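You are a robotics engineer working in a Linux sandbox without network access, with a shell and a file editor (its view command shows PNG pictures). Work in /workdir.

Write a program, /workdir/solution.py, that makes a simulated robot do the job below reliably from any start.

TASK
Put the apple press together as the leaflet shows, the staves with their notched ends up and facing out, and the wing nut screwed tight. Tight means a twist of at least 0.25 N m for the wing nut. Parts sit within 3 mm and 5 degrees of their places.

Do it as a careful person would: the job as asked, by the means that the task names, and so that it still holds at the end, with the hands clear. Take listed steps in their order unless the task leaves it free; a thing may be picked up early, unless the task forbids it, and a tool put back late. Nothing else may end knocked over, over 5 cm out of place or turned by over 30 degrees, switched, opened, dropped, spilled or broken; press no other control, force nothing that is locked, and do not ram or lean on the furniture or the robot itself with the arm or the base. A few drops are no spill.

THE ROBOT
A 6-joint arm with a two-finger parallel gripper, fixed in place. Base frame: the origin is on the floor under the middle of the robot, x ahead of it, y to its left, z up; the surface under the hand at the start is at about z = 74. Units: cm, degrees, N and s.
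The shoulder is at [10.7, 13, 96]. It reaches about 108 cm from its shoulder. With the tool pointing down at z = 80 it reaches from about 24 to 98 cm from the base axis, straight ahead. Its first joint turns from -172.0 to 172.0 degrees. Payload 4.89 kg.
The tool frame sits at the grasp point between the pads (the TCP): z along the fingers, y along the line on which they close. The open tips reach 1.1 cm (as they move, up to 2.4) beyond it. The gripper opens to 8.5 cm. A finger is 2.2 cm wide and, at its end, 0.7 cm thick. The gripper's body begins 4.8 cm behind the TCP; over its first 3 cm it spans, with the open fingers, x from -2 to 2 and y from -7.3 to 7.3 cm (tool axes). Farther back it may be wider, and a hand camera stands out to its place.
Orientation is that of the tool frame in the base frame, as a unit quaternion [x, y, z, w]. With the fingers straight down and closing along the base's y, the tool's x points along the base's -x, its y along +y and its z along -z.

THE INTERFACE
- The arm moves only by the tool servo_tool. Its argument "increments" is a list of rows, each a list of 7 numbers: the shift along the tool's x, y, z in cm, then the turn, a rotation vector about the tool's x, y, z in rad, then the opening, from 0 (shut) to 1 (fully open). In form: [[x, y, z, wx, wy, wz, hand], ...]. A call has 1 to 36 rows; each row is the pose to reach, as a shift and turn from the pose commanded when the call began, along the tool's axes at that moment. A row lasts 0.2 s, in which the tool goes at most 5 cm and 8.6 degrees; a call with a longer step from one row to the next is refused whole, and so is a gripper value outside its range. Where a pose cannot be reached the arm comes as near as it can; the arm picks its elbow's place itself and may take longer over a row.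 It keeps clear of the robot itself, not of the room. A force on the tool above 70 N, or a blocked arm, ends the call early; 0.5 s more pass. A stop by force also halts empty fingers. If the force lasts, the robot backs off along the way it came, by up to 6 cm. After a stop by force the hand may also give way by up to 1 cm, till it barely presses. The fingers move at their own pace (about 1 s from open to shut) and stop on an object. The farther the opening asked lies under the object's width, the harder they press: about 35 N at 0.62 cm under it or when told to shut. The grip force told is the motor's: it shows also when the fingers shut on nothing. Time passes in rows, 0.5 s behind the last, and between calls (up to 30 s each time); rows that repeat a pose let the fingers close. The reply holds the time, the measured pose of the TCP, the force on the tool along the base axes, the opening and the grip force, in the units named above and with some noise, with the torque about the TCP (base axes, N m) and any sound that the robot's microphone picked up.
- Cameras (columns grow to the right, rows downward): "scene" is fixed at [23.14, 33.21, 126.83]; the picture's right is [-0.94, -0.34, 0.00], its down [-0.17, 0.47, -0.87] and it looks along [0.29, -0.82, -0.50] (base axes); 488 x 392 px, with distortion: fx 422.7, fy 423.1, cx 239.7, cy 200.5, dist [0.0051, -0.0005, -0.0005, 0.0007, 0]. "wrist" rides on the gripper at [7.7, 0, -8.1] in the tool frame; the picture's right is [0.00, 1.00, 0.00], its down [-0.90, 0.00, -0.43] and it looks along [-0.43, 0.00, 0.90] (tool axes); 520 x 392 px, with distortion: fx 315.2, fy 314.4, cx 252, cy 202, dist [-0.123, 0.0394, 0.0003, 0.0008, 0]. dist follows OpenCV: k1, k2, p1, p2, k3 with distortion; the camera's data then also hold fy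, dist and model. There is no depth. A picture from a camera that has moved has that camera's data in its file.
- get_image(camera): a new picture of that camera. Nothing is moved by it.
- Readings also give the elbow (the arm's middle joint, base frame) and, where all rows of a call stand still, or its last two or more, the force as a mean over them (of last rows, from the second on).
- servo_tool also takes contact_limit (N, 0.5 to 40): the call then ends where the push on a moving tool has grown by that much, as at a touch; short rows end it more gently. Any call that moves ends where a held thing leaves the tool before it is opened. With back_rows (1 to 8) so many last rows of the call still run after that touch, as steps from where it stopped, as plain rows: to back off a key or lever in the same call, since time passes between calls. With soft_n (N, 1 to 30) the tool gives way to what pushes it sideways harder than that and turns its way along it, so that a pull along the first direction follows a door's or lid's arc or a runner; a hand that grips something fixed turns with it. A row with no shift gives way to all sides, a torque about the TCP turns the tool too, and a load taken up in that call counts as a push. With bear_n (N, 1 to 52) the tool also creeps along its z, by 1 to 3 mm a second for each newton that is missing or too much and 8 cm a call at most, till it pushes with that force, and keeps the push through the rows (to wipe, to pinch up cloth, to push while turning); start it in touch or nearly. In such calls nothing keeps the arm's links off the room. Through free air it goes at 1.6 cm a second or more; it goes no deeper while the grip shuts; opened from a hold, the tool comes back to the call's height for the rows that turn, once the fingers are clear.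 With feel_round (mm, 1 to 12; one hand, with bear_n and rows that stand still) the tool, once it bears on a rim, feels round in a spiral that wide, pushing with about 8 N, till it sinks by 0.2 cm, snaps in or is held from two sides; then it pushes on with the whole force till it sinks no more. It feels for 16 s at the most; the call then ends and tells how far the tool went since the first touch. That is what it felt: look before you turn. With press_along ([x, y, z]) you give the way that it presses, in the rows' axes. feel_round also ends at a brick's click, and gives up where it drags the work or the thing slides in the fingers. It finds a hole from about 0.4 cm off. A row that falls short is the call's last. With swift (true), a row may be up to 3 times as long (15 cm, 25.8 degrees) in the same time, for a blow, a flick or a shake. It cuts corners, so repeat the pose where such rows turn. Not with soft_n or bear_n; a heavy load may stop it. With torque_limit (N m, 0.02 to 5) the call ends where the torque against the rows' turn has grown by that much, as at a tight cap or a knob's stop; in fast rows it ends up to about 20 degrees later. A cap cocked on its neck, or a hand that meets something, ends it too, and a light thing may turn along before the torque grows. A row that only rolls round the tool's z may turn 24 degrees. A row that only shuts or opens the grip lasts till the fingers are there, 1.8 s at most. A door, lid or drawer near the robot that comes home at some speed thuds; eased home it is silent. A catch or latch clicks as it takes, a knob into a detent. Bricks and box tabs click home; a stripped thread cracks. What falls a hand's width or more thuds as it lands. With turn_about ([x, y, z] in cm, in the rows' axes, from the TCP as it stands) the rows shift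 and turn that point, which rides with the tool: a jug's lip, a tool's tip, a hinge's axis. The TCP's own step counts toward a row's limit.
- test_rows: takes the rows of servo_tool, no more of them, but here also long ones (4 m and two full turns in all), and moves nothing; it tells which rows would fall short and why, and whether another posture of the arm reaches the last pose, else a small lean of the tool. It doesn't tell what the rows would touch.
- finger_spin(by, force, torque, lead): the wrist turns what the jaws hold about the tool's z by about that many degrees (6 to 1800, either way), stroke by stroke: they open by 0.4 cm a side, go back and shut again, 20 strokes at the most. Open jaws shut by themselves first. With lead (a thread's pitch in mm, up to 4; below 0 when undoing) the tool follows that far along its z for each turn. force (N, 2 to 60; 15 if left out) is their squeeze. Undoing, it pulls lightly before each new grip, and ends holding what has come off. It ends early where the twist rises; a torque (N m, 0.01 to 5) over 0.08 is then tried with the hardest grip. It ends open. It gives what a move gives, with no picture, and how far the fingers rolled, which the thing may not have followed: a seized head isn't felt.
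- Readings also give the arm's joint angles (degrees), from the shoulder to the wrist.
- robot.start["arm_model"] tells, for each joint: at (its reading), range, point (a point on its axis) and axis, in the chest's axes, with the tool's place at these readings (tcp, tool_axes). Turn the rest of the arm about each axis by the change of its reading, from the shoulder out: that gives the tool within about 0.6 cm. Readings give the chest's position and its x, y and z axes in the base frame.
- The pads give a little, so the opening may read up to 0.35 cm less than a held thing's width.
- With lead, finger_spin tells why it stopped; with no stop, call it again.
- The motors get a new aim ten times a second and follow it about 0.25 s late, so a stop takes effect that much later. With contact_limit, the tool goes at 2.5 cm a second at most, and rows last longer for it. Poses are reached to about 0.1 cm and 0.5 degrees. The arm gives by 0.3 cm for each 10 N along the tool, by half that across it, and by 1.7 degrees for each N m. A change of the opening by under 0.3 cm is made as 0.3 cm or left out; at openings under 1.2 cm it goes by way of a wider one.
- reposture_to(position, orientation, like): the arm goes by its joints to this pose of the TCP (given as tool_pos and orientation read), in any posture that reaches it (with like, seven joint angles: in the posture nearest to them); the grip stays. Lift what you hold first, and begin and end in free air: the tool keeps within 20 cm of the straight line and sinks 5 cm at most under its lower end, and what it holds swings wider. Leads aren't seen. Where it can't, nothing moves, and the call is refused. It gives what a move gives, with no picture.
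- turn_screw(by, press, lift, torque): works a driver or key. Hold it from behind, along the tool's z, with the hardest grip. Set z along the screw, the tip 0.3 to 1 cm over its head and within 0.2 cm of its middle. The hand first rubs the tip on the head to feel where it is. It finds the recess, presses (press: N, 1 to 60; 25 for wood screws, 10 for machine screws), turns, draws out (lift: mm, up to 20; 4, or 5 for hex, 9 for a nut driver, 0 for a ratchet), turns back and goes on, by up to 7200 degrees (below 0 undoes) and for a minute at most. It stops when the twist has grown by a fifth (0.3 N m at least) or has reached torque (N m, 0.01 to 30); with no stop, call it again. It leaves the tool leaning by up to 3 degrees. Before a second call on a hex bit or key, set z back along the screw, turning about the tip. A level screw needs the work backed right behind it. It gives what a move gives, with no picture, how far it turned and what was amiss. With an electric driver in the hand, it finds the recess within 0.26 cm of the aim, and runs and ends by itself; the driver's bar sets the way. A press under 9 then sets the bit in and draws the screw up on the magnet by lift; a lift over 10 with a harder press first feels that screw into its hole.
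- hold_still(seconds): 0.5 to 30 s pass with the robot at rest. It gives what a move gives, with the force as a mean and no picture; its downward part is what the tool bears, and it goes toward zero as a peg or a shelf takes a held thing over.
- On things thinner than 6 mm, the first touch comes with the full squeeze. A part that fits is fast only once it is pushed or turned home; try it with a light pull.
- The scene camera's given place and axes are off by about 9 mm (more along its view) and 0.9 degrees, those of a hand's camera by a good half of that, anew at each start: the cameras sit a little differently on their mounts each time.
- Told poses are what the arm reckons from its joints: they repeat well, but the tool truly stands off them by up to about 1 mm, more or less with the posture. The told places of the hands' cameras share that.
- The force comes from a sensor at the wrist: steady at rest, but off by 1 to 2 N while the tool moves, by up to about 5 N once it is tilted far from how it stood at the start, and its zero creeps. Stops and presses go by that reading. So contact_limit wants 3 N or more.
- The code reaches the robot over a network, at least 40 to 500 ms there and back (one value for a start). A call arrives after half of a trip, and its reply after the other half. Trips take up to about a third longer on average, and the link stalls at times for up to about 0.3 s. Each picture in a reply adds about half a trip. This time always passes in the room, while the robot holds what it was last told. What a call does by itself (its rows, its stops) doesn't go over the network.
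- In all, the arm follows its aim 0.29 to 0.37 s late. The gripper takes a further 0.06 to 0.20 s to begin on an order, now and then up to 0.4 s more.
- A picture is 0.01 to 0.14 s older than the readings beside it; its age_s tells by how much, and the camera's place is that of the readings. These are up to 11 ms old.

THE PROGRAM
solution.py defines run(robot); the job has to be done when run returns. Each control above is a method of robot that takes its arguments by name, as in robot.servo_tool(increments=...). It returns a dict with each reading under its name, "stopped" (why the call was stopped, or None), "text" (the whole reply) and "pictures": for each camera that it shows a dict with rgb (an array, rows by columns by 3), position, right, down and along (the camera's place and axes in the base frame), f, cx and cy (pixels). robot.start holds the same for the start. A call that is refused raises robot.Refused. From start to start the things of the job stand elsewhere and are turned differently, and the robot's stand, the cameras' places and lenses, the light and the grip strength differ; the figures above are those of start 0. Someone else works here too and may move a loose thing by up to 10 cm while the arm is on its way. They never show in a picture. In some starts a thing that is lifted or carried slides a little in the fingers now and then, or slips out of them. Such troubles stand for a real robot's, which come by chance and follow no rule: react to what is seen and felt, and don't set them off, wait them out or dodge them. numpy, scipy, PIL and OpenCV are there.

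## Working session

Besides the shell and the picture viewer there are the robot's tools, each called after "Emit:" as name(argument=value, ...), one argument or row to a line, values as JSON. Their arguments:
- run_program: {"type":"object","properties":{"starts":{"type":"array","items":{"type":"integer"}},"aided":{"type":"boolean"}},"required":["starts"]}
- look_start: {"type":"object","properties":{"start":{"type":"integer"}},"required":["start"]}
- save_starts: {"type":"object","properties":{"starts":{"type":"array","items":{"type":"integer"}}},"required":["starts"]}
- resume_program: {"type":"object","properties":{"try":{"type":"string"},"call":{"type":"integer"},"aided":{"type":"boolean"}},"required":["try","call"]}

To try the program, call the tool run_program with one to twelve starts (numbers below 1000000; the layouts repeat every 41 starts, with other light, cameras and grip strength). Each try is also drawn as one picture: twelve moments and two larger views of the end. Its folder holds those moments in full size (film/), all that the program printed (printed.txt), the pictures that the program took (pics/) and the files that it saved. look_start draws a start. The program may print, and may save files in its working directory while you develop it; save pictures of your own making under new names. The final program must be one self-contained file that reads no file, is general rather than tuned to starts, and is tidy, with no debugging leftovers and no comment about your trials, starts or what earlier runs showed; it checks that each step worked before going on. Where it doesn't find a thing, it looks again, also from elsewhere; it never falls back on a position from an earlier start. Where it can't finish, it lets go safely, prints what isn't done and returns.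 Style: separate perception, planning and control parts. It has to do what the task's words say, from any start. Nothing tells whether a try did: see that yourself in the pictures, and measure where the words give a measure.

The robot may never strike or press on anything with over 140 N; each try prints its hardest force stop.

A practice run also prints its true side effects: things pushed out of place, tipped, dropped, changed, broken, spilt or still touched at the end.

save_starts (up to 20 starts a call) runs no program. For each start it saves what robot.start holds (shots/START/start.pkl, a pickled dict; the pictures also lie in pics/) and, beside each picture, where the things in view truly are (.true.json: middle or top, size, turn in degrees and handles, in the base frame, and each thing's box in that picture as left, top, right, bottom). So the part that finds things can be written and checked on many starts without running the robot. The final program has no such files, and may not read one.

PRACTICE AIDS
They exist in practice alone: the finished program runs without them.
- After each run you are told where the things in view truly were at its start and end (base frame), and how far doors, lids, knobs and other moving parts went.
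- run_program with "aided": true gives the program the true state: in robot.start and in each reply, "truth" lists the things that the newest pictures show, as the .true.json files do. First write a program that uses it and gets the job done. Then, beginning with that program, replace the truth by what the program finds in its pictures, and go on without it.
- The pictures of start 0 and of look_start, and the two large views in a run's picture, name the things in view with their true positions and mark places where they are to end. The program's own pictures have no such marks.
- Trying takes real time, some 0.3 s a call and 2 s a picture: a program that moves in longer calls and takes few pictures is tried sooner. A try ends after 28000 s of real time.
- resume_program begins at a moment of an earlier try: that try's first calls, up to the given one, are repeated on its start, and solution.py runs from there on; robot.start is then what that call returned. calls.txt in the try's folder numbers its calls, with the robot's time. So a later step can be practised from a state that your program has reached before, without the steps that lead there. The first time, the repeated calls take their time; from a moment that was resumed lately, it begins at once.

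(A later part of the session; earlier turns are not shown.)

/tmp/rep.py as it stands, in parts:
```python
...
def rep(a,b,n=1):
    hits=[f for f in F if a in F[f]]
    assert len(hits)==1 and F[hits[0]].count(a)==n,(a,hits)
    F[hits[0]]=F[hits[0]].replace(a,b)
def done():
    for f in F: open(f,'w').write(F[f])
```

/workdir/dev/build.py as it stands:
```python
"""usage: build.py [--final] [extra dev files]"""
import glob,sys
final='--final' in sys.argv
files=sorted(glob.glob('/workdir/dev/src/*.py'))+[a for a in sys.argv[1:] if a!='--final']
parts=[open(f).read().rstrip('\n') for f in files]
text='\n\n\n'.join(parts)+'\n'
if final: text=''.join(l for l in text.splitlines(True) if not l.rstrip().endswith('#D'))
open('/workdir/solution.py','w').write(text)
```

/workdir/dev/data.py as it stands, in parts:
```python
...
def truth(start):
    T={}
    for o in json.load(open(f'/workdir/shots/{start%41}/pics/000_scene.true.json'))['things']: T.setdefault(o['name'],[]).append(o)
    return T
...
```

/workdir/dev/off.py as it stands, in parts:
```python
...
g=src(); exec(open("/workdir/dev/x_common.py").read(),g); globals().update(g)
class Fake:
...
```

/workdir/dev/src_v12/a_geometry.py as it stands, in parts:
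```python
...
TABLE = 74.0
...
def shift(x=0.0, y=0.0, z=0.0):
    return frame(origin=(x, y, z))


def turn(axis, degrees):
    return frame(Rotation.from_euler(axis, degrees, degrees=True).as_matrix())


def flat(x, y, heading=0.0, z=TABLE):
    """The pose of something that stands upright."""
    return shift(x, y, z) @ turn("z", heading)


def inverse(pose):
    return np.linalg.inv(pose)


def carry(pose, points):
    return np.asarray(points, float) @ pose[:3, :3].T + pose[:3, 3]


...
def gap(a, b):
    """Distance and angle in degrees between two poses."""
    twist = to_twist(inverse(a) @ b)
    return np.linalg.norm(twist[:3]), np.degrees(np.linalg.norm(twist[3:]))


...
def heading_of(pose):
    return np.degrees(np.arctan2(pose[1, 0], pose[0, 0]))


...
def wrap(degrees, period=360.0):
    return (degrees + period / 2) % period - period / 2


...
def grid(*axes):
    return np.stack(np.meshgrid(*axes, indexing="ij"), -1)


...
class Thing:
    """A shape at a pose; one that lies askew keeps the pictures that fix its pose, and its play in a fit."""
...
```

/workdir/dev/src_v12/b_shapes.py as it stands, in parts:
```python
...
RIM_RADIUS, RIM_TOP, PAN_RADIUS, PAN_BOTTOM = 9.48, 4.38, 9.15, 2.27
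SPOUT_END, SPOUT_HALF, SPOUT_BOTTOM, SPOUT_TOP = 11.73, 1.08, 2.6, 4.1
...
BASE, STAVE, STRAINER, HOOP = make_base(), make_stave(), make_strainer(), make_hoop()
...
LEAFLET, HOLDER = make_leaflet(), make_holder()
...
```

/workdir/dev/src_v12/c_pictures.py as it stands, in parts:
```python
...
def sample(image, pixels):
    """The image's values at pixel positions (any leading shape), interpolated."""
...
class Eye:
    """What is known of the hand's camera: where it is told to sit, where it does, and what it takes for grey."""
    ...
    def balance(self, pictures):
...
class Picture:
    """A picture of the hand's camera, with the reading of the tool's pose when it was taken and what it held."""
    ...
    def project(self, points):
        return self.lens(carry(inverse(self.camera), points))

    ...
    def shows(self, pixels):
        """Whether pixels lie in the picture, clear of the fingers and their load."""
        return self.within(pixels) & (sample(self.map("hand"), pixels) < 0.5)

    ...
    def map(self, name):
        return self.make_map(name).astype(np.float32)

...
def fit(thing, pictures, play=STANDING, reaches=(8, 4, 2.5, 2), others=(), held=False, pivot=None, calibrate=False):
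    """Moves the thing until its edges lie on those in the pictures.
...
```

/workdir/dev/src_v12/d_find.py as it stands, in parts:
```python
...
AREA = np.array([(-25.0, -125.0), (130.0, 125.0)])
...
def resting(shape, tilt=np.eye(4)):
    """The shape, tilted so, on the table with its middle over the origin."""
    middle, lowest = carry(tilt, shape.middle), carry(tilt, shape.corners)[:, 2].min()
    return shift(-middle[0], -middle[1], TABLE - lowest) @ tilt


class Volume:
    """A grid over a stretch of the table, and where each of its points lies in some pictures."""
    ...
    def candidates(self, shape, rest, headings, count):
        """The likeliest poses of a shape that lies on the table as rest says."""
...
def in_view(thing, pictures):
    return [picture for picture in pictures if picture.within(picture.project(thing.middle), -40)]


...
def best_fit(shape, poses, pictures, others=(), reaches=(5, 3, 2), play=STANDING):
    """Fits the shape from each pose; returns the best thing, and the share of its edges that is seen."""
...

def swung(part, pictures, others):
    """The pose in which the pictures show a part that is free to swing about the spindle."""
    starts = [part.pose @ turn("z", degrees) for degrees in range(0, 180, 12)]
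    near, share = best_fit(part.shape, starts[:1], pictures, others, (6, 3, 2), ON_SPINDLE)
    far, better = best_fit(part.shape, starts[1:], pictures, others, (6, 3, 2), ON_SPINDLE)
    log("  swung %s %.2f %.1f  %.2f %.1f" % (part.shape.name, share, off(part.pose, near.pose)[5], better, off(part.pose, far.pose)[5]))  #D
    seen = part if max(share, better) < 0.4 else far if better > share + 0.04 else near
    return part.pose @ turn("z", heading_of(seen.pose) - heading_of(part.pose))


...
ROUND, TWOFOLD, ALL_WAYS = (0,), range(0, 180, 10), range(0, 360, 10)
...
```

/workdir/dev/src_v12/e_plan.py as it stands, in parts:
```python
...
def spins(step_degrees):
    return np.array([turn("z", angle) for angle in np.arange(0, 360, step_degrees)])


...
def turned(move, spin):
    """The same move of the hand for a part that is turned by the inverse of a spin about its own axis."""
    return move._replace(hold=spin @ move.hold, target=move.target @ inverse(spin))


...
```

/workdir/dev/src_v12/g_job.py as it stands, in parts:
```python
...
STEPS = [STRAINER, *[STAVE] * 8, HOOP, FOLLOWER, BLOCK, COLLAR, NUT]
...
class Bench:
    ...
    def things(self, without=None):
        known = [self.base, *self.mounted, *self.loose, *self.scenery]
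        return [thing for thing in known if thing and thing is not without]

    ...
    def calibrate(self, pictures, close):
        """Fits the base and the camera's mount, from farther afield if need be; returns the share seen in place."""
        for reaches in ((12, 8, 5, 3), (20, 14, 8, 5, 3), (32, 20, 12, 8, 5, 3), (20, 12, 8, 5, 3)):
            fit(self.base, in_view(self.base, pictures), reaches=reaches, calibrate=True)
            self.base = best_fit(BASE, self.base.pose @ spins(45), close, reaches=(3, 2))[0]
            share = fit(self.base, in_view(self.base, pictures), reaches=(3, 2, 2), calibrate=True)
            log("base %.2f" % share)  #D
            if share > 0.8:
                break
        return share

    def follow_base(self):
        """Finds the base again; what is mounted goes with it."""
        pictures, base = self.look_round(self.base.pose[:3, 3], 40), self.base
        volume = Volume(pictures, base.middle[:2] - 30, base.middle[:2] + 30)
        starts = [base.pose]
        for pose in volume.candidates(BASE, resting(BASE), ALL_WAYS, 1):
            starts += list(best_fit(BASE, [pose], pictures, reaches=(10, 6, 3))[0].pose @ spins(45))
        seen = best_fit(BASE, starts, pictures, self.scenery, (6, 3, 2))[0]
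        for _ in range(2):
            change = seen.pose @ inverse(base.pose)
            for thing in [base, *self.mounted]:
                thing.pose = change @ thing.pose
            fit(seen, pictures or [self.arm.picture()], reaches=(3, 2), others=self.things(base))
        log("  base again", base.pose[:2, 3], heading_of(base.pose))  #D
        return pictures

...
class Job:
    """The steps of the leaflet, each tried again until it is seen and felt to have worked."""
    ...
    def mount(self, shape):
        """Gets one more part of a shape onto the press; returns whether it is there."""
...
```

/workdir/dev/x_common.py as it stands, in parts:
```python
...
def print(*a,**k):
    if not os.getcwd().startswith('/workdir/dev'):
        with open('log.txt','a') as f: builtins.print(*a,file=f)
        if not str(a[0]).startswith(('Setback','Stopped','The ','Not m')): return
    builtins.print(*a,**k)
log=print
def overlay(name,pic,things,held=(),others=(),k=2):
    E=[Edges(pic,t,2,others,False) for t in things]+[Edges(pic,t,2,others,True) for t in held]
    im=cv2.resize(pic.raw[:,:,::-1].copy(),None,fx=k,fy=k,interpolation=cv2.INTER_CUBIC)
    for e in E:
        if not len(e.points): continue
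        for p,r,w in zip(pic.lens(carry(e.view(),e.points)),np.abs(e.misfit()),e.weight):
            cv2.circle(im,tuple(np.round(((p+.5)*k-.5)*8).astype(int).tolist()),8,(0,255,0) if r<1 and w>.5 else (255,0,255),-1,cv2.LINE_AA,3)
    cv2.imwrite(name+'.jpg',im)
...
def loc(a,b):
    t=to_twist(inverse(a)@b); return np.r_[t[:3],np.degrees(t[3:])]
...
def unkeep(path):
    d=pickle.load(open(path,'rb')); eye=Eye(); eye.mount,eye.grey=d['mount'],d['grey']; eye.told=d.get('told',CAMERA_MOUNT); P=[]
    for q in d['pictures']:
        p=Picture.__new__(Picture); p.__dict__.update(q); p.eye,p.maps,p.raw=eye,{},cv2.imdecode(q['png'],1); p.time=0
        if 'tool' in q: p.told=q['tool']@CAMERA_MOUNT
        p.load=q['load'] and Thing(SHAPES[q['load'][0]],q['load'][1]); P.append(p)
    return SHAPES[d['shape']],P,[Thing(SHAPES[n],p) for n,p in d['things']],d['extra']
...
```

```bash
cd /workdir/dev; cat show.py | head -40; sed -n 140,243p src/a_geometry.py; cat > t92.py <<'EOF'
from off import *
import sys,os
from PIL import Image
def load(run,n=40):
    eye=Eye(); P=[]
    for f in sorted(glob.glob('/workdir/runs/%s/pics/*_wrist.json'%run)):
        k=int(os.path.basename(f).split('_')[0])
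        if not 0<k<=n: continue
        d=json.load(open(f)); d['rgb']=np.array(Image.open(f[:-4]+'png').convert('RGB'))
        p=Picture(d,eye,np.eye(4),8.5); p.k=k; p.time=0; P.append(p)
    return eye,P
def split(run):
    calls=[l.split() for l in open('/workdir/runs/%s/calls.txt'%run)]
    t={int(c[0]):float(c[1]) for c in calls}
    gaps=[k for k in range(2,80) if calls[k-1][3]=='test_rows' and t[k]-t[k-1]>1.2]
    return gaps
if __name__=='__main__':
    run=sys.argv[1]; print(split(run)); eye,P=load(run,split(run)[1]); print([p.k for p in P])
    far,close=P[:-3],P[-3:]; eye.balance(far)
    volume=Volume(far,*AREA,cell=1.0); C=volume.candidates(BASE,resting(BASE),ALL_WAYS,2); print([(c[:2,3],heading_of(c)) for c in C])
    base=Thing(BASE,C[0]); fit(base,in_view(base,far),reaches=(14,10,6,4,3),calibrate=True); print(base.pose[:2,3],heading_of(base.pose))
    pictures=close+far
    for reaches in ((12, 8, 5, 3), (20, 14, 8, 5, 3)):
        s=fit(base,in_view(base,pictures),reaches=reaches,calibrate=True); print('fit',s,base.pose[:2,3],heading_of(base.pose),loc(eye.told,eye.mount))
        for pose in base.pose@spins(45):
            t,s=best_fit(BASE,[pose],close,reaches=(3,2)); print('   %.0f %.3f'%(heading_of(t.pose),s))
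        base=best_fit(BASE,base.pose@spins(45),close,reaches=(3,2))[0]
        s=fit(base,in_view(base,pictures),reaches=(3,2,2),calibrate=True); print('share',s,heading_of(base.pose))
        if s>.8: break
    for i,p in enumerate(close): overlay('/tmp/b%d'%i,p,[base],k=1)
    cv2.imwrite('/tmp/b.png',np.hstack([cv2.imread('/tmp/b%d.jpg'%i) for i in range(3)]))
EOF
time python3 t92.py 090_start500022
```

```text
import sys,pickle,cv2,numpy as np
def load(run):
    return pickle.load(open(f'{run}/shots.pkl','rb'))
def sheet(ims,cols,name):
    ims=list(ims)
    while len(ims)%cols: ims.append(np.zeros_like(ims[0]))
    cv2.imwrite(name,np.vstack([np.hstack(ims[i:i+cols]) for i in range(0,len(ims),cols)]))
import glob,json,os
def pics(run,cam='wrist'):
    out=[]
    for f in sorted(glob.glob(f'{run}/pics/*_{cam}.png')):
        c=json.load(open(f[:-3]+'json')); c={k:(np.array(v) if isinstance(v,list) else v) for k,v in c.items()}
        c['rgb']=cv2.imread(f)[:,:,::-1].copy(); c['name']=os.path.basename(f); out.append(c)
    return out
def crop(c,u,v,w,h,k):
    M=np.array([[k,0,-k*(u-w/2)],[0,k,-k*(v-h/2)]],float)
    return cv2.warpAffine(c['rgb'][:,:,::-1].copy(),M,(int(w*k),int(h*k)),flags=cv2.INTER_CUBIC)
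def proj(c,P):
    P=np.asarray(P,float).reshape(-1,3); Q=(P-c['position'])@np.array([c['right'],c['down'],c['along']]).T
    x,y=Q[:,0]/Q[:,2],Q[:,1]/Q[:,2]; k1,k2,p1,p2,_=c['dist']; r=x*x+y*y; g=1+k1*r+k2*r*r
    return np.c_[c['f']*(x*g+2*p1*x*y+p2*(r+2*x*x))+c['cx'],c['fy']*(y*g+p1*(r+2*y*y)+2*p2*x*y)+c['cy']]
def ortho(c,o,ex,ey,w,h,k):
    """resample the picture on the plane through o: ex to the right, ey up, k px per cm, with a cm grid of ticks"""
    a=(np.arange(int(w*k))+.5)/k-w/2; b=h/2-(np.arange(int(h*k))+.5)/k
    P=np.asarray(o,float)+a[None,:,None]*np.asarray(ex,float)+b[:,None,None]*np.asarray(ey,float)
    U=proj(c,P).reshape(len(b),len(a),2).astype(np.float32)
    im=cv2.remap(c['rgb'][:,:,::-1].copy(),U[...,0],U[...,1],cv2.INTER_CUBIC)
    for i in range(-int(w/2),int(w/2)+1):
        for j in range(-int(h/2),int(h/2)+1):
            cv2.circle(im,(int((i+w/2)*k),int((h/2-j)*k)),2 if i or j else 4,(255,255,0),-1)
    return im
        points = [self.corners, spread(self.starts, self.ends, 0.7 * spacing)[0]]
        low, high = self.corners.min(0), self.corners.max(0)
        inner = grid(*(np.linspace(a, b, int((b - a) / spacing) + 2) for a, b in zip(low, high))).reshape(-1, 3)
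        depth = inner @ self.planes[:, :3].T + self.planes[:, 3]
        near = (depth.max(1) < 1e-6) & (depth.max(1) > -0.7 * spacing)
        return np.concatenate(points + [(inner - depth.max(1)[:, None] * self.planes[depth.argmax(1), :3])[near]])

    def outline(self, eye):
        """The edges of the silhouette, with the outward direction at each."""
        facing = np.einsum("ijk,ik->ij", self.normals, eye - self.starts) > 0
        rim = facing[:, 0] != facing[:, 1]
        return self.starts[rim], self.ends[rim], self.normals[rim].sum(1)


def box(x, y, z):
    return Solid(list(itertools.product(x, y, z)))


class Drum(Solid):
    """An upright cylinder; its bore counts for distances only."""

    def __init__(self, radius, low, high, bore=-np.inf):
        count = 48 if radius > 3 else 24
        super().__init__(np.r_[circle(radius, low, count), circle(radius, high, count)])
        self.sizes = radius, low, high, bore

    def distance(self, points):
        radius, low, high, bore = self.sizes
        r, z = np.hypot(points[..., 0], points[..., 1]), points[..., 2]
        return np.maximum(np.maximum(r - radius, bore - r), np.maximum(low - z, z - high))


OUTLINE, SHADE, CREASE = range(3)


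def dark_patch(loop, dark_inside=True, face=1.0):
    """The edges of a level loop (anticlockwise) where a face meets something darker."""
    loop = np.asarray(loop, float)
    ends = np.roll(loop, -1, 0)
    inward = unit(np.cross(UP, ends - loop))
    return loop, ends, inward if dark_inside else -inward, np.tile(UP * face, (len(loop), 1)), np.full(len(loop), SHADE)


def crease(start, end, face):
    """An edge between two faces, either of which may be the darker."""
    return [start], [end], [np.cross(face, np.subtract(end, start))], [face], [CREASE]


class Shape:
    """A thing's form: convex solids of one colour, and dark patches and creases on their faces.

    Where given, only the solids of outlined show as edges, and those of bulk take up its room.
    """

    def __init__(self, name, colour, solids, patches=(), outlined=None, bulk=None):
        self.name, self.colour, self.solids = name, colour, solids
        self.outlined = solids if outlined is None else outlined
        self.bulk = bulk or solids
        self.patches = [np.concatenate(column) for column in zip(*patches)]
        self.corners = np.concatenate([solid.corners for solid in self.bulk])
        self.middle = (self.corners.min(0) + self.corners.max(0)) / 2
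        self.radius = np.linalg.norm(self.corners - self.middle, axis=1).max()

    def distance(self, points):
        return np.min([solid.distance(points) for solid in self.bulk], 0)

    def hides(self, eye, points, grow=0.0):
        hidden = np.zeros(len(points), bool)
        for solid in self.solids:
            hidden |= solid.crossed(eye, points, grow)
        return hidden

    def edges(self, eye, spacing):
        """Points on the edges seen from eye: place, whole edge, outward way, and kind."""
        found = []
        for solid in self.outlined:
            starts, ends, outward = solid.outline(eye)
            points, index = spread(starts, ends, spacing)
            free = np.ones(len(points), bool)
            for other in self.solids:
                if other is not solid:
                    free &= ~other.crossed(eye, points + 0.06 * unit(outward[index]), beyond=True)
            index = index[free]
            found.append((points[free], (ends - starts)[index], outward[index], np.full(len(index), OUTLINE)))
        if self.patches:
            starts, ends, dark, face, kind = self.patches
            points, index = spread(starts, ends, spacing)
            free = (unit(eye - points) * face[index]).sum(1) > 0.25
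            free &= ~self.hides(eye, points + 0.03 * face[index], -0.01)
            index = index[free]
            found.append((points[free], (ends - starts)[index], dark[index], kind[index]))
        return [np.concatenate(column) for column in zip(*found)]


class Thing:
    """A shape at a pose; one that lies askew keeps the pictures that fix its pose, and its play in a fit."""

    def __init__(self, shape, pose):
        self.shape, self.pose, self.askew, self.play = shape, pose, [], None

    @property
    def middle(self):
        return carry(self.pose, self.shape.middle)

[29, 38, 59]
[4, 8, 12, 15, 19, 22, 26, 29, 33, 37]
[(array([ 64.14, -14.72]), np.float64(40.0)), (array([128.14,  -9.72]), np.float64(40.0))]
[ 64.16 -13.59] 48.60484392068172
fit 0.8827610966545933 [ 64.23 -13.68] 48.48987603821599 [ 0.46 -0.06  0.11  0.29  0.04  0.03]
   48 0.906
   93 0.906
   138 0.914
   -176 0.956
   -132 0.909
   -87 0.908
   -42 0.904
   3 0.904
share 0.9363315338761384 -176.41766353994348
real	0m2.793s
user	0m2.874s
sys	0m0.080s
```

```bash
cd /workdir/dev; python3 - <<'EOF'
s=open('t92.py').read()
a=s.index('def split'); b=s.index("if __name__")
s=s[:a]+'''def split(run):
    calls=[l.split() for l in open('/workdir/runs/%s/calls.txt'%run)]
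    t={int(c[0]):float(c[1]) for c in calls}
    gaps=[k for k in range(2,min(80,len(calls))) if calls[k-1][3]=='test_rows' and t[k]-t[k-1]>1.2]
    return [sum(c[3]=='get_image' for c in calls[:k]) for k in gaps]
'''+s[b:]
s=s.replace("if not 0<k<=n: continue","if k==0 or len(P)>=n: continue")
s=s.replace("far,close=P[:-3],P[-3:]","far,close=P[:split(run)[0]],P[split(run)[0]:]")
open('t92.py','w').write(s)
EOF
time python3 t92.py 090_start500022
```

```text
[9, 12, 16]
[4, 8, 12, 15, 19, 22, 26, 29, 33, 37, 40, 44]
[(array([ 64.62, -14.06]), np.float64(70.0)), (array([128.86,  -8.72]), np.float64(140.0))]
[ 64.11 -13.7 ] 64.63966471686884
fit 0.5717388277102142 [ 64.22 -13.68] 54.96558427064663 [ 0.46 -0.06  0.12  0.28  0.02  0.02]
   52 0.678
   97 0.674
   141 0.688
   -173 0.695
   -129 0.686
   -83 0.681
   -39 0.697
   6 0.696
share 0.8804056082257761 -41.51971883144001
real	0m2.991s
user	0m3.076s
sys	0m0.117s
```

View /tmp/b.png

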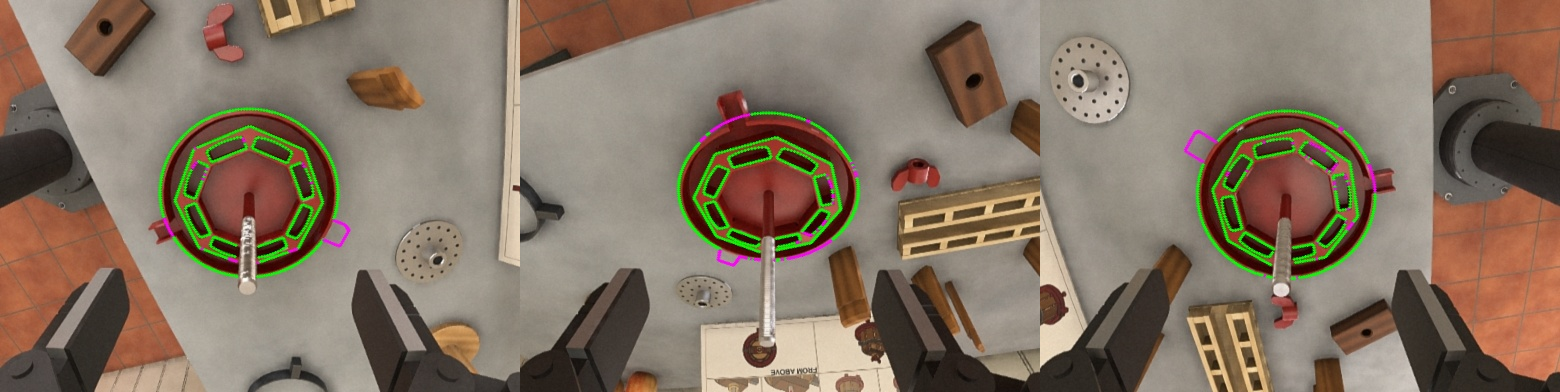

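```bash
cd /workdir/dev; cp -r src src_v12b; grep -n "def spins" -A4 src/*.py; cat /tmp/rep.py; cat > t93.py <<'EOF'
from t92 import *
def spout_votes(pose,pictures):
    poses=pose@spins(45)
    spout=grid(np.linspace(RIM_RADIUS+0.7,SPOUT_END-0.3,4),(-0.7,0,0.7),[SPOUT_TOP-0.5]).reshape(-1,3)
    points=np.array([carry(p,spout) for p in poses]); votes=0
    for picture in pictures:
        pixels=picture.project(points)
        votes=votes+(sample(picture.map("red"),pixels)-sample(picture.map("empty"),pixels))*picture.shows(pixels)
    return votes.mean(1)
def one(run):
    try:
        sp=split(run)
        if len(sp)<2 or sp[1]-sp[0]!=3 or sp[0]<6: return
        start=int(run.split('start')[1]); T=truth(start)['press base'][0]
    except Exception as e: return
    eye,P=load(run,sp[1]); far,close=P[:sp[0]],P[sp[0]:]
    if len(close)<3: return
    eye.balance(far); th=T.get('turn',T.get('turned',T.get('yaw')))
    volume=Volume(far,*AREA,cell=1.0); C=volume.candidates(BASE,resting(BASE),ALL_WAYS,2)
    b0=Thing(BASE,C[0]); fit(b0,in_view(b0,far),reaches=(14,10,6,4,3),calibrate=True); m0=eye.mount.copy()
    pictures=close+far; out=run
    for mode in 'old','new':
        base=Thing(BASE,b0.pose.copy()); eye.mount=m0.copy()
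        for n,reaches in enumerate(((12, 8, 5, 3), (20, 14, 8, 5, 3), (32, 20, 12, 8, 5, 3), (20, 12, 8, 5, 3))):
            fit(base,in_view(base,pictures),reaches=reaches,calibrate=True)
            if mode=='old': base=best_fit(BASE,base.pose@spins(45),close,reaches=(3,2))[0]
            else:
                base=best_fit(BASE,[base.pose@turn('z',a) for a in range(0,45,9)],close,reaches=(5,3,2))[0]
                v=spout_votes(base.pose,pictures); base.pose=base.pose@turn('z',45*v.argmax())
            s=fit(base,in_view(base,pictures),reaches=(3,2,2),calibrate=True)
            if s>.8: break
        out+=' | %s n%d %.2f err %.1f xy %s'%(mode,n,s,wrap(heading_of(base.pose)+90-th),base.pose[:2,3])
    out+=' votes %s close %s'%(np.sort(v)[::-1][:2],np.sort(spout_votes(base.pose,close))[::-1][:2])
    return out
if __name__=='__main__':
    print(truth(3)['press base'])
    runs=sorted(os.path.basename(r) for r in glob.glob('/workdir/runs/0[6-9]*_start*'))
    seen={}
    for r in runs: seen.setdefault(r.split('start')[1],[]).append(r)
    def first(L):
        for r in L[::-1]:
            o=one(r)
            if o: return o
    import multiprocessing as mp
    def work(k):
        for L in list(seen.values())[k::2]:
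            o=first(L)
            if o: builtins.print(o,flush=True)
    ps=[mp.Process(target=work,args=(k,)) for k in (0,1)]
    [p.start() for p in ps]; [p.join() for p in ps]
EOF
OMP_NUM_THREADS=1 OPENBLAS_NUM_THREADS=1 timeout 560 python3 t93.py > /tmp/t93.txt 2>&1; wc -l /tmp/t93.txt; cut -c1-190 /tmp/t93.txt | sort | head -100
```

```text
src/e_plan.py:189:def spins(step_degrees):
src/e_plan.py-190-    return np.array([turn("z", angle) for angle in np.arange(0, 360, step_degrees)])
src/e_plan.py-191-
src/e_plan.py-192-
src/e_plan.py-193-class Handling:
import glob
F={f:open(f).read() for f in glob.glob('/workdir/dev/src/*.py')}
def rep(a,b,n=1):
    hits=[f for f in F if a in F[f]]
    assert len(hits)==1 and F[hits[0]].count(a)==n,(a,hits)
    F[hits[0]]=F[hits[0]].replace(a,b)
def done():
    for f in F: open(f,'w').write(F[f])
53 /tmp/t93.txt
                  ~^^^
    b0=Thing(BASE,C[0]); fit(b0,in_view(b0,far),reaches=(14,10,6,4,3),calibrate=True); m0=eye.mount.copy()
    o=first(L)
    o=one(r)
    self._target(*self._args, **self._kwargs)
    self.run()
    ~~~~~~~~^^
    ~~~~~~~~~~~~^^^^^^^^^^^^^^^^^^^^^^^^^^^^^
  File "/workdir/dev/t93.py", line 20, in one
  File "/workdir/dev/t93.py", line 42, in first
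  File "/workdir/dev/t93.py", line 47, in work
062_start14 | old n0 0.93 err -0.2 xy [42.17 62.71] | new n0 0.93 err -0.2 xy [42.17 62.71] votes [ 6.71 -4.18] close [ 2.84 -1.69]
062_start3 | old n0 0.94 err 0.4 xy [ 40.09 -47.5 ] | new n0 0.94 err 0.4 xy [ 40.09 -47.5 ] votes [ 7.28 -5.  ] close [ 2.79 -1.8 ]
064_start9 | old n3 0.39 err 0.7 xy [64.54 22.63] | new n3 0.39 err 0.7 xy [64.54 22.63] votes [ 3.65 -0.44] close [1. 0.]
065_start22 | old n3 0.33 err 0.5 xy [63.06 39.86] | new n3 0.09 err -134.4 xy [61.17 37.83] votes [7.07 2.78] close [1.87 0.69]
066_start26 | old n0 0.93 err 0.1 xy [ 66.47 -40.11] | new n0 0.93 err 0.1 xy [ 66.47 -40.11] votes [ 7.83 -5.25] close [ 2.9  -1.93]
069_start82 | old n0 0.95 err -0.5 xy [ 43.85 -50.53] | new n0 0.95 err -0.5 xy [ 43.85 -50.53] votes [ 6.79 -6.67] close [ 2.8  -2.22]
069_start86 | old n0 0.88 err 0.2 xy [40.83 58.91] | new n0 0.88 err 0.2 xy [40.83 58.91] votes [ 9.23 -6.07] close [ 2.61 -2.21]
069_start94 | old n0 0.89 err -0.1 xy [ 79.91 -17.38] | new n0 0.88 err -0.1 xy [ 79.91 -17.38] votes [ 6.47 -5.97] close [ 1.51 -2.22]
071_start1001 | old n1 0.93 err -0.3 xy [ 61.12 -28.67] | new n0 0.93 err -0.3 xy [ 61.12 -28.67] votes [ 7.99 -5.9 ] close [ 2.99 -2.01]
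071_start2002 | old n0 0.91 err 0.0 xy [ 61.52 -30.05] | new n0 0.91 err 0.0 xy [ 61.52 -30.05] votes [ 6.88 -2.77] close [ 2.88 -1.56]
071_start4004 | old n0 0.89 err -0.4 xy [ 64.31 -13.64] | new n0 0.89 err -0.4 xy [ 64.31 -13.64] votes [ 5.68 -5.58] close [ 2.92 -2.28]
071_start7007 | old n0 0.92 err 0.0 xy [47.29 49.56] | new n0 0.92 err 0.0 xy [47.29 49.56] votes [ 8.68 -5.87] close [ 2.36 -2.14]
077_start18 | old n0 0.91 err -0.2 xy [ 67.84 -36.07] | new n0 0.91 err -0.2 xy [ 67.84 -36.07] votes [ 8.46 -5.16] close [ 2.58 -2.26]
077_start80 | old n0 0.88 err -0.1 xy [ 24.12 -74.34] | new n0 0.88 err -0.1 xy [ 24.12 -74.34] votes [ 8.57 -1.96] close [ 2.58 -0.94]
077_start84 | old n0 0.93 err 0.0 xy [82.32 -2.44] | new n0 0.93 err 0.0 xy [82.32 -2.44] votes [ 8.88 -5.53] close [ 2.88 -2.18]
080_start205017 | old n0 0.89 err -0.3 xy [ 61.14 -28.74] | new n0 0.89 err -0.3 xy [ 61.14 -28.74] votes [ 7.95 -6.06] close [ 2.96 -2.24]
080_start492027 | old n0 0.88 err -0.4 xy [ 64.34 -13.66] | new n0 0.88 err -0.4 xy [ 64.34 -13.66] votes [ 7.55 -5.44] close [ 2.88 -2.44]
080_start50 | old n0 0.91 err 0.5 xy [64.59 22.51] | new n0 0.91 err 0.5 xy [64.59 22.51] votes [ 7.91 -5.89] close [ 2.91 -2.31]
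080_start9001 | old n0 0.89 err 0.3 xy [62.93 39.96] | new n0 0.89 err 0.3 xy [62.93 39.96] votes [ 7.86 -6.09] close [ 2.86 -2.16]
081_start500001 | old n0 0.91 err -0.4 xy [ 51.29 -40.8 ] | new n0 0.91 err -0.4 xy [ 51.29 -40.8 ] votes [ 7.51 -3.7 ] close [ 2.88 -1.1 ]
081_start500003 | old n0 0.93 err -0.2 xy [ 52.35 -44.08] | new n0 0.93 err -0.2 xy [ 52.35 -44.08] votes [ 6.9  -5.68] close [ 2.9  -2.42]
081_start500005 | old n0 0.85 err -0.4 xy [ 23.67 -79.85] | new n0 0.85 err -0.4 xy [ 23.67 -79.85] votes [ 7.43 -5.66] close [ 2.42 -1.86]
083_start30 | old n0 0.93 err 0.5 xy [67.27 -7.88] | new n0 0.93 err 0.5 xy [67.27 -7.88] votes [ 5.52 -3.99] close [ 2.79 -2.09]
083_start4 | old n0 0.91 err 0.4 xy [40.9  58.93] | new n0 0.91 err 0.4 xy [40.9  58.93] votes [ 7.19 -5.29] close [ 2.6 -2.3]
083_start500007 | old n0 0.91 err -0.2 xy [ 80.03 -17.44] | new n0 0.91 err -0.2 xy [ 80.03 -17.44] votes [ 6.82 -6.04] close [ 1.83 -2.21]
083_start67 | old n0 0.94 err -0.0 xy [ 66.38 -40.06] | new n0 0.94 err -0.0 xy [ 66.38 -40.06] votes [ 8.83 -5.81] close [ 2.83 -2.08]
087_start19 | old n0 0.91 err -0.0 xy [ 56.52 -30.04] | new n0 0.91 err -0.0 xy [ 56.52 -30.04] votes [ 6.48 -3.05] close [ 2.82 -1.41]
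087_start36 | old n0 0.89 err -0.1 xy [ 37.98 -59.58] | new n0 0.89 err -0.1 xy [ 37.98 -59.58] votes [ 7.53 -3.61] close [ 2.52 -1.53]
089_start500008 | old n0 0.94 err 0.4 xy [ 45.69 -61.91] | new n0 0.94 err 0.4 xy [ 45.69 -61.91] votes [ 7.76 -6.03] close [ 2.77 -2.32]
089_start500010 | old n0 0.88 err 0.3 xy [65.72  2.8 ] | new n0 0.88 err 0.3 xy [65.72  2.8 ] votes [ 6.68 -2.51] close [ 2.86 -1.08]
089_start500012 | old n0 0.89 err -0.4 xy [ 61.08 -28.81] | new n0 0.89 err -0.4 xy [ 61.08 -28.81] votes [ 7.59 -6.06] close [ 2.83 -2.29]
089_start500014 | old n0 0.90 err 0.0 xy [ 56.47 -30.03] | new n0 0.90 err 0.0 xy [ 56.47 -30.03] votes [ 5.58 -2.9 ] close [ 2.77 -1.4 ]
090_start500016 | old n0 0.85 err 0.3 xy [77.78  6.86] | new n0 0.85 err 0.3 xy [77.78  6.85] votes [10.29 -3.54] close [ 2.48 -1.79]
090_start500018 | old n0 0.92 err 0.1 xy [ 53.58 -38.  ] | new n0 0.92 err 0.1 xy [ 53.58 -38.  ] votes [ 6.75 -6.16] close [ 2.82 -2.26]
090_start500020 | old n0 0.93 err 0.5 xy [31.5  60.01] | new n0 0.93 err 0.5 xy [31.5  60.01] votes [ 7.45 -6.18] close [ 2.72 -2.23]
090_start500022 | old n0 0.88 err 134.5 xy [ 64.23 -13.68] | new n0 0.92 err -0.5 xy [ 64.22 -13.68] votes [ 5.72 -5.89] close [ 2.93 -2.43]
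IndexError: list index out of range
Process Process-1:
Traceback (most recent call last):
[{'name': 'press base', 'centre': [40.1, -46.3, 84.0], 'size': [19.0, 21.3, 20.0], 'yaw': 178.0, 'tilt': 0, 'foot_top_z': [74.0, 93.9], 'box': [242, 131, 322, 225]}]
```

```bash
cd /workdir/dev; for r in 064_start9 065_start22; do ls ../runs/$r/pics | grep wrist.png | head -14 | tr '\n' ' '; echo; head -2 ../runs/$r/log.txt | cut -c1-150; done
python3 - <<'EOF'
s=open('t93.py').read()
s=s.replace("    if len(close)<3: return\n","    if len(close)<3 or P[0].k>8 or P[-1].k>90: return\n")
s=s.replace("for L in list(seen.values())[k::2]:","for L in list(seen.values())[0::2][k::2]:")
open('t93.py','w').write(s)
EOF
OMP_NUM_THREADS=1 OPENBLAS_NUM_THREADS=1 timeout 560 python3 t93.py > /tmp/t93b.txt 2>&1; wc -l /tmp/t93b.txt; cut -c1-190 /tmp/t93b.txt | sort | sed 's/xy \[[^]]*\]//g'
```

```text
1055_wrist.png 1059_wrist.png 752_wrist.png 755_wrist.png 757_wrist.png 768_wrist.png 778_wrist.png 780_wrist.png 787_wrist.png 789_wrist.png 795_wrist.png 798_wrist.png 800_wrist.png 808_wrist.png 
resumed /workdir/runs/062_start9/state_698.pkl
STATE 698 t 1397.7
550_wrist.png 554_wrist.png 558_wrist.png 561_wrist.png 565_wrist.png 568_wrist.png 573_wrist.png 577_wrist.png 581_wrist.png 584_wrist.png 586_wrist.png 595_wrist.png 606_wrist.png 610_wrist.png 
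resumed /workdir/runs/062_start22/state_484.pkl
STATE 484 t 866.5
34 /tmp/t93b.txt
062_start14 | old n0 0.93 err -0.2  | new n0 0.93 err -0.2  votes [ 6.71 -4.18] close [ 2.84 -1.69]
062_start3 | old n0 0.94 err 0.4  | new n0 0.94 err 0.4  votes [ 7.28 -5.  ] close [ 2.79 -1.8 ]
066_start2 | old n0 0.86 err 0.1  | new n0 0.86 err 0.1  votes [ 7.7  -5.74] close [ 2.84 -2.08]
066_start34 | old n0 0.93 err 0.0  | new n0 0.93 err 0.0  votes [ 5.9  -2.67] close [ 2.9  -1.57]
069_start83 | old n0 0.94 err -0.4  | new n0 0.94 err -0.4  votes [ 7.6  -3.88] close [ 2.65 -1.54]
069_start90 | old n0 0.94 err -0.2  | new n0 0.94 err -0.2  votes [ 6.83 -6.31] close [ 2.84 -2.29]
069_start97 | old n0 0.92 err 0.3  | new n0 0.92 err 0.3  votes [ 5.8  -1.45] close [ 2.84 -1.11]
071_start10010 | old n0 0.88 err -0.5  | new n0 0.88 err -0.5  votes [ 5.65 -4.15] close [ 2.89 -1.13]
071_start6006 | old n0 0.88 err -0.5  | new n0 0.88 err -0.5  votes [ 6.67 -5.37] close [ 2.75 -2.38]
077_start57 | old n0 0.91 err 0.0  | new n0 0.91 err 0.0  votes [ 7.53 -6.06] close [ 2.87 -2.16]
077_start8 | old n0 0.94 err -0.2  | new n0 0.94 err -0.2  votes [ 6.77 -5.65] close [ 2.86 -2.12]
080_start16439 | old n0 0.87 err -0.1  | new n0 0.87 err -0.0  votes [10.62 -2.03] close [ 2.67 -0.71]
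080_start46 | old n0 0.92 err -0.1  | new n0 0.92 err -0.1  votes [ 7.49 -6.33] close [ 2.94 -2.29]
080_start492027 | old n0 0.88 err -0.4  | new n0 0.88 err -0.4  votes [ 7.55 -5.44] close [ 2.88 -2.44]
080_start697030 | old n0 0.93 err 0.5  | new n0 0.93 err 0.5  votes [ 8.07 -4.28] close [ 2.68 -2.05]
081_start500002 | old n0 0.92 err -0.1  | new n0 0.92 err -0.1  votes [ 6.85 -6.35] close [ 2.87 -2.13]
081_start500004 | old n0 0.90 err 0.5  | new n0 0.91 err 0.5  votes [ 6.77 -5.55] close [ 2.89 -2.33]
081_start500006 | old n0 0.90 err -0.4  | new n0 0.90 err -0.4  votes [ 7.11 -4.92] close [ 2.87 -2.07]
083_start33 | old n0 0.90 err -0.1  | new n0 0.90 err -0.1  votes [ 5.16 -4.64] close [ 2.81 -2.26]
083_start500000 | old n0 0.84 err 0.0  | new n0 0.84 err 0.0  votes [ 7.54 -5.43] close [ 2.88 -2.25]
083_start67 | old n0 0.94 err -0.0  | new n0 0.94 err -0.0  votes [ 8.83 -5.81] close [ 2.83 -2.08]
087_start12 | old n0 0.93 err -0.3  | new n0 0.93 err -0.3  votes [ 7.26 -5.96] close [ 1.99 -2.04]
087_start27 | old n0 0.92 err -0.3  | new n0 0.92 err -0.3  votes [ 5.58 -5.86] close [ 2.87 -2.26]
087_start3003 | old n0 0.92 err -0.4  | new n0 0.92 err -0.4  votes [ 6.18 -4.42] close [ 2.24 -2.11]
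087_start8008 | old n0 0.92 err 0.4  | new n0 0.92 err 0.4  votes [ 7.72 -6.47] close [ 2.77 -2.37]
089_start500009 | old n0 0.88 err -0.2  | new n0 0.88 err -0.2  votes [ 7.41 -3.88] close [ 2.91 -1.64]
089_start500011 | old n0 0.92 err 0.1  | new n0 0.92 err 0.1  votes [ 7.9  -6.31] close [ 2.92 -1.95]
089_start500013 | old n0 0.93 err -0.2  | new n0 0.93 err -0.2  votes [ 9.4  -5.37] close [ 2.69 -2.09]
089_start500015 | old n0 0.94 err -0.4  | new n0 0.94 err -0.4  votes [ 6.61 -4.94] close [ 2.74 -1.48]
090_start500017 | old n0 0.92 err 0.3  | new n0 0.92 err 0.3  votes [ 7.54 -5.73] close [ 2.95 -2.01]
090_start500019 | old n0 0.85 err -0.0  | new n0 0.85 err -0.0  votes [ 6.06 -5.3 ] close [ 2.81 -2.25]
090_start500021 | old n0 0.94 err 0.0  | new n0 0.94 err 0.0  votes [ 6.97 -5.37] close [ 2.89 -2.08]
090_start500023 | old n0 0.90 err -0.5  | new n0 0.90 err -0.5  votes [ 4.62 -4.8 ] close [ 1.8  -2.24]
[{'name': 'press base', 'centre': [40.1, -46.3, 84.0], 'size': [19.0, 21.3, 20.0], 'yaw': 178.0, 'tilt': 0, 'foot_top_z': [74.0, 93.9], 'box': [242, 131, 322, 225]}]
```

```bash
cd /workdir/dev; rm -rf src_v12b; python3 - <<'EOF'
exec(open('/tmp/rep.py').read())
rep('''def spins(step_degrees):
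    return np.array([turn("z", angle) for angle in np.arange(0, 360, step_degrees)])


''','')
rep('''def flat(x, y, heading=0.0, z=TABLE):''','''def spins(step_degrees):
    return np.array([turn("z", angle) for angle in np.arange(0, 360, step_degrees)])


def flat(x, y, heading=0.0, z=TABLE):''')
rep('''def swung(part, pictures, others):''','''def base_near(pose, pictures, others=()):
    """The pose of the base at about this place, whichever way its ring of pockets is turned."""
    return best_fit(BASE, pose @ spins(9)[:5], pictures, others)[0].pose


def with_spout(pose, pictures, former):
    """Of the eight poses that put the base's pockets alike, the one whose spout shows; in doubt, the former one."""
    poses = pose @ spins(45)
    spout = grid(np.linspace(RIM_RADIUS + 0.7, SPOUT_END - 0.3, 4), (-0.7, 0, 0.7), [SPOUT_TOP - 0.5]).reshape(-1, 3)
    points = np.array([carry(option, spout) for option in poses])
    votes = 0.5 * (poses[:, :3, 0] @ former[:3, 0] > 0.92)
    for picture in pictures:
        pixels = picture.project(points)
        votes += (sample(picture.map("red") - picture.map("empty"), pixels) * picture.shows(pixels)).mean(1)
    log("  spout", votes)  #D
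    return poses[votes.argmax()]


def swung(part, pictures, others):''')
rep('''            self.base = best_fit(BASE, self.base.pose @ spins(45), close, reaches=(3, 2))[0]
''','''            self.base.pose = with_spout(base_near(self.base.pose, close), pictures, self.base.pose)
''')
rep('''            starts += list(best_fit(BASE, [pose], pictures, reaches=(10, 6, 3))[0].pose @ spins(45))
        seen = best_fit(BASE, starts, pictures, self.scenery, (6, 3, 2))[0]
''','''            starts.append(base_near(best_fit(BASE, [pose], pictures, reaches=(10, 6, 3))[0].pose, pictures))
        seen = best_fit(BASE, starts, pictures, self.scenery, (6, 3, 2))[0]
        seen.pose = with_spout(seen.pose, pictures, base.pose)
''')
done()
EOF
grep -n "spins" src/a_geometry.py src/b_shapes.py | head; sed -n 180,192p src/e_plan.py
cat > t94.py <<'EOF'
from off import *
import os
# follow_base on kept pictures round the press, at all stages of the build
g['log']=lambda *a:None
files=sorted(glob.glob('/workdir/runs/0[6-8]*/hunt_*.pkl')); done=set(); n=0
for f in files:
    key=(os.path.dirname(f),os.path.basename(f).split('_')[1])
    if key in done: continue
    done.add(key)
    try: shape,P,things,point=unkeep(f)
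    except Exception: continue
    base=things[0]
    if base.shape is not BASE or np.linalg.norm((point-base.middle)[:2])>1 or len(P)>4: continue
    th=truth(int(os.path.dirname(f).split('start')[1]))['press base'][0]['yaw']
    mounted=[t for t in things[1:] if t.shape in STEPS and np.linalg.norm((t.middle-base.pose[:3,3])[:2])<7]
    out=[]
    for move in (np.eye(4),shift(5,-4)@turn('z',25),shift(-3,2)@turn('z',-70)):
        job=Job(Fake()); b=job.bench; b.base=Thing(BASE,base.pose@move); b.mounted=[Thing(t.shape,base.pose@move@inverse(base.pose)@t.pose) for t in mounted]
        b.scenery=[t for t in things if t.shape in (LEAFLET,HOLDER)]; b.look_round=lambda *a:P
        b.follow_base(); out.append('%.2f %.1f'%(gap(b.base.pose,base.pose)[0],wrap(heading_of(b.base.pose)+90-th)))
    builtins.print(f[14:],len(P),len(mounted),out,flush=True); n+=1
    if n>45: break
EOF
timeout 500 python3 t94.py
```

```text
src/a_geometry.py:45:def spins(step_degrees):
def camera_low(grasps):
    """The grasps in which the camera is on the lower side of the hand, and sees what hangs under it."""
    return [grasp for grasp in grasps if grasp.pose[2, 0] < 0]


def both_ways(*tilts):
    return sorted({sign * tilt for tilt in tilts for sign in (1, -1)})


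class Handling:
    """How a part may be held.

    grasps are for putting it on the press, others only for setting it down elsewhere, upright or else
062_start22/hunt_1251_37.pkl 4 13 ['0.00 0.2', '0.00 0.2', '0.00 0.2']
062_start22/hunt_1316_39.pkl 4 13 ['0.04 0.2', '30.66 39.8', '0.04 0.2']
062_start22/hunt_1672_53.pkl 4 13 ['0.00 0.2', '0.00 0.2', '0.00 0.2']
062_start22/hunt_1739_55.pkl 4 13 ['0.03 0.1', '30.62 38.1', '0.03 0.1']
066_start12/hunt_0405_15.pkl 4 0 ['0.00 -0.2', '0.01 -0.2', '0.01 -0.2']
066_start12/hunt_0669_27.pkl 4 0 ['0.00 -0.2', '0.00 -0.2', '0.00 -0.2']
066_start2/hunt_1725_45.pkl 4 11 ['0.00 0.1', '0.00 0.1', '0.00 0.1']
066_start2/hunt_1755_46.pkl 4 11 ['0.03 0.2', '0.03 0.2', '0.03 0.2']
066_start2/hunt_2055_58.pkl 4 11 ['0.00 0.2', '0.00 0.2', '0.00 0.2']
066_start2/hunt_2084_59.pkl 4 11 ['0.02 0.1', '0.02 0.1', '0.02 0.1']
066_start34/hunt_1202_26.pkl 4 8 ['0.00 0.1', '0.00 0.1', '0.00 0.1']
066_start34/hunt_1535_33.pkl 4 8 ['0.00 -0.1', '0.00 -0.1', '0.00 -0.1']
066_start34/hunt_2307_49.pkl 4 8 ['0.00 -0.0', '0.00 -0.0', '0.00 -0.0']
066_start36/hunt_1077_30.pkl 4 8 ['0.00 -0.0', '0.00 -0.0', '0.00 -0.0']
066_start36/hunt_1144_32.pkl 4 8 ['0.01 -0.2', '6.33 158.4', '3.59 -68.4']
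066_start36/hunt_1573_47.pkl 4 8 ['0.00 0.0', '0.00 0.0', '0.00 0.0']
066_start36/hunt_1642_49.pkl 4 8 ['0.02 -0.1', '6.36 159.8', '3.55 -68.8']
069_start90/hunt_1474_33.pkl 4 8 ['0.00 -0.3', '0.00 -0.3', '0.00 -0.3']
069_start90/hunt_1514_34.pkl 4 8 ['0.02 -0.2', '0.02 -0.2', '34.89 -52.2']
083_start8008/hunt_0929_38.pkl 4 7 ['0.00 0.3', '0.00 0.3', '0.00 0.3']
083_start8008/hunt_0970_40.pkl 4 7 ['0.03 0.4', '6.27 -157.0', '3.40 20.0']
083_start8008/hunt_1719_80.pkl 4 7 ['0.00 0.3', '0.00 0.4', '0.00 0.4']
083_start8008/hunt_1833_84.pkl 4 7 ['0.01 0.2', '6.42 113.1', '3.38 -68.6']
086_start8008/hunt_0913_1.pkl 4 7 ['0.00 0.3', '0.00 0.3', '0.00 0.3']
```

```bash
cd /workdir/dev; SRC=src_v12 timeout 400 python3 t94.py; grep -l "base is not where" ../runs/*/printed.txt | head; grep -h "base again" ../runs/08*/log.txt | head -12
```

```text
062_start22/hunt_1251_37.pkl 4 13 ['0.00 0.2', '0.00 9.4', '0.00 -124.3']
062_start22/hunt_1316_39.pkl 4 13 ['0.04 0.2', '30.71 -141.8', '0.04 0.2']
062_start22/hunt_1672_53.pkl 4 13 ['0.00 0.2', '0.01 -124.2', '0.01 -124.2']
062_start22/hunt_1739_55.pkl 4 13 ['0.03 0.1', '30.69 175.1', '0.03 0.1']
066_start12/hunt_0405_15.pkl 4 0 ['0.01 -0.2', '0.01 -0.2', '0.01 44.8']
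066_start12/hunt_0669_27.pkl 4 0 ['0.00 -0.2', '0.00 -0.2', '0.00 89.8']
066_start2/hunt_1725_45.pkl 4 11 ['0.00 0.1', '0.00 0.1', '0.00 0.1']
066_start2/hunt_1755_46.pkl 4 11 ['0.03 0.2', '0.04 41.8', '0.04 -138.2']
066_start2/hunt_2055_58.pkl 4 11 ['0.00 0.2', '0.00 0.2', '0.00 0.2']
066_start2/hunt_2084_59.pkl 4 11 ['0.02 0.1', '0.02 131.9', '0.02 132.4']
066_start34/hunt_1202_26.pkl 4 8 ['0.00 0.1', '0.00 0.1', '0.00 0.1']
066_start34/hunt_1535_33.pkl 4 8 ['0.00 -0.1', '0.00 -0.0', '0.00 -0.1']
066_start34/hunt_2307_49.pkl 4 8 ['0.00 -0.0', '0.00 -0.0', '0.00 -0.0']
066_start36/hunt_1077_30.pkl 4 8 ['0.00 -0.0', '0.00 45.8', '0.00 136.6']
066_start36/hunt_1144_32.pkl 4 8 ['0.01 -0.2', '6.32 23.6', '3.59 -68.4']
066_start36/hunt_1573_47.pkl 4 8 ['0.00 0.0', '0.01 78.2', '0.01 -57.4']
066_start36/hunt_1642_49.pkl 4 8 ['0.02 -0.1', '6.33 24.6', '3.55 -68.8']
069_start90/hunt_1474_33.pkl 4 8 ['0.00 -0.3', '0.00 -0.3', '0.00 -0.3']
069_start90/hunt_1514_34.pkl 4 8 ['0.02 -0.2', '0.02 -0.2', '35.67 -177.9']
083_start8008/hunt_0929_38.pkl 4 7 ['0.00 0.3', '0.00 0.3', '0.00 0.3']
083_start8008/hunt_0970_40.pkl 4 7 ['0.03 0.4', '6.32 23.5', '3.42 -69.9']
083_start8008/hunt_1719_80.pkl 4 7 ['0.00 0.3', '0.00 0.4', '0.00 0.3']
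083_start8008/hunt_1833_84.pkl 4 7 ['0.01 0.2', '6.41 23.1', '3.38 -68.6']
086_start8008/hunt_0913_1.pkl 4 7 ['0.00 0.3', '0.00 0.3', '0.00 0.3']
../runs/047_start57/printed.txt
../runs/047_start65/printed.txt
../runs/047_start72/printed.txt
../runs/047_start76/printed.txt
../runs/047_start80/printed.txt
../runs/047_start84/printed.txt
  base again [64.61 22.51] -132.63085764907106
  base again [ 23.66 -79.85] -179.4970265208498
  base again [ 80.05 -17.43] -109.24929441095625
  base again [ 45.5  -61.81] -142.7058961380276
  base again [ 45.5  -61.81] -142.65852741155464
  base again [ 45.49 -61.81] -142.68459284839753
  base again [ 79.93 -17.45] -109.3572614639039
  base again [ 79.93 -17.45] -109.35555775266079
  base again [ 79.93 -17.47] -109.41112897874478
  base again [ 79.93 -17.46] -109.33058107118464
  base again [ 79.94 -17.47] -109.39562732058842
  base again [ 79.93 -17.46] -109.44171807215531
```

```bash
cd /workdir/dev; cp -r src src_v13; python3 build.py --final; cp ../solution.py final_7.py; cd ..; python3 -c "
import ast;s=open('solution.py').read();ast.parse(s);print(max(map(len,s.splitlines())),len(s.splitlines()))
exec(s,{})"; diff dev/final_6.py solution.py; grep -n "log(\|say(\|overlay\|keep(\|#D\|open(" solution.py
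```

```text
120 2493
44a45,48
> def spins(step_degrees):
>     return np.array([turn("z", angle) for angle in np.arange(0, 360, step_degrees)])
> 
> 
826a831,847
> def base_near(pose, pictures, others=()):
>     """The pose of the base at about this place, whichever way its ring of pockets is turned."""
>     return best_fit(BASE, pose @ spins(9)[:5], pictures, others)[0].pose
> 
> 
> def with_spout(pose, pictures, former):
>     """Of the eight poses that put the base's pockets alike, the one whose spout shows; in doubt, the former one."""
>     poses = pose @ spins(45)
>     spout = grid(np.linspace(RIM_RADIUS + 0.7, SPOUT_END - 0.3, 4), (-0.7, 0, 0.7), [SPOUT_TOP - 0.5]).reshape(-1, 3)
>     points = np.array([carry(option, spout) for option in poses])
>     votes = 0.5 * (poses[:, :3, 0] @ former[:3, 0] > 0.92)
>     for picture in pictures:
>         pixels = picture.project(points)
>         votes += (sample(picture.map("red") - picture.map("empty"), pixels) * picture.shows(pixels)).mean(1)
>     return poses[votes.argmax()]
> 
> 
1288,1291d1308
< def spins(step_degrees):
<     return np.array([turn("z", angle) for angle in np.arange(0, 360, step_degrees)])
< 
< 
2009c2026
<             self.base = best_fit(BASE, self.base.pose @ spins(45), close, reaches=(3, 2))[0]
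---
>             self.base.pose = with_spout(base_near(self.base.pose, close), pictures, self.base.pose)
2021c2038
<             starts += list(best_fit(BASE, [pose], pictures, reaches=(10, 6, 3))[0].pose @ spins(45))
---
>             starts.append(base_near(best_fit(BASE, [pose], pictures, reaches=(10, 6, 3))[0].pose, pictures))
2022a2040
>         seen.pose = with_spout(seen.pose, pictures, base.pose)
472:    logarithm, found = np.log(image + 0.1), 0
494:        tint = np.log(pixels / pixels[:, 1:2])
```

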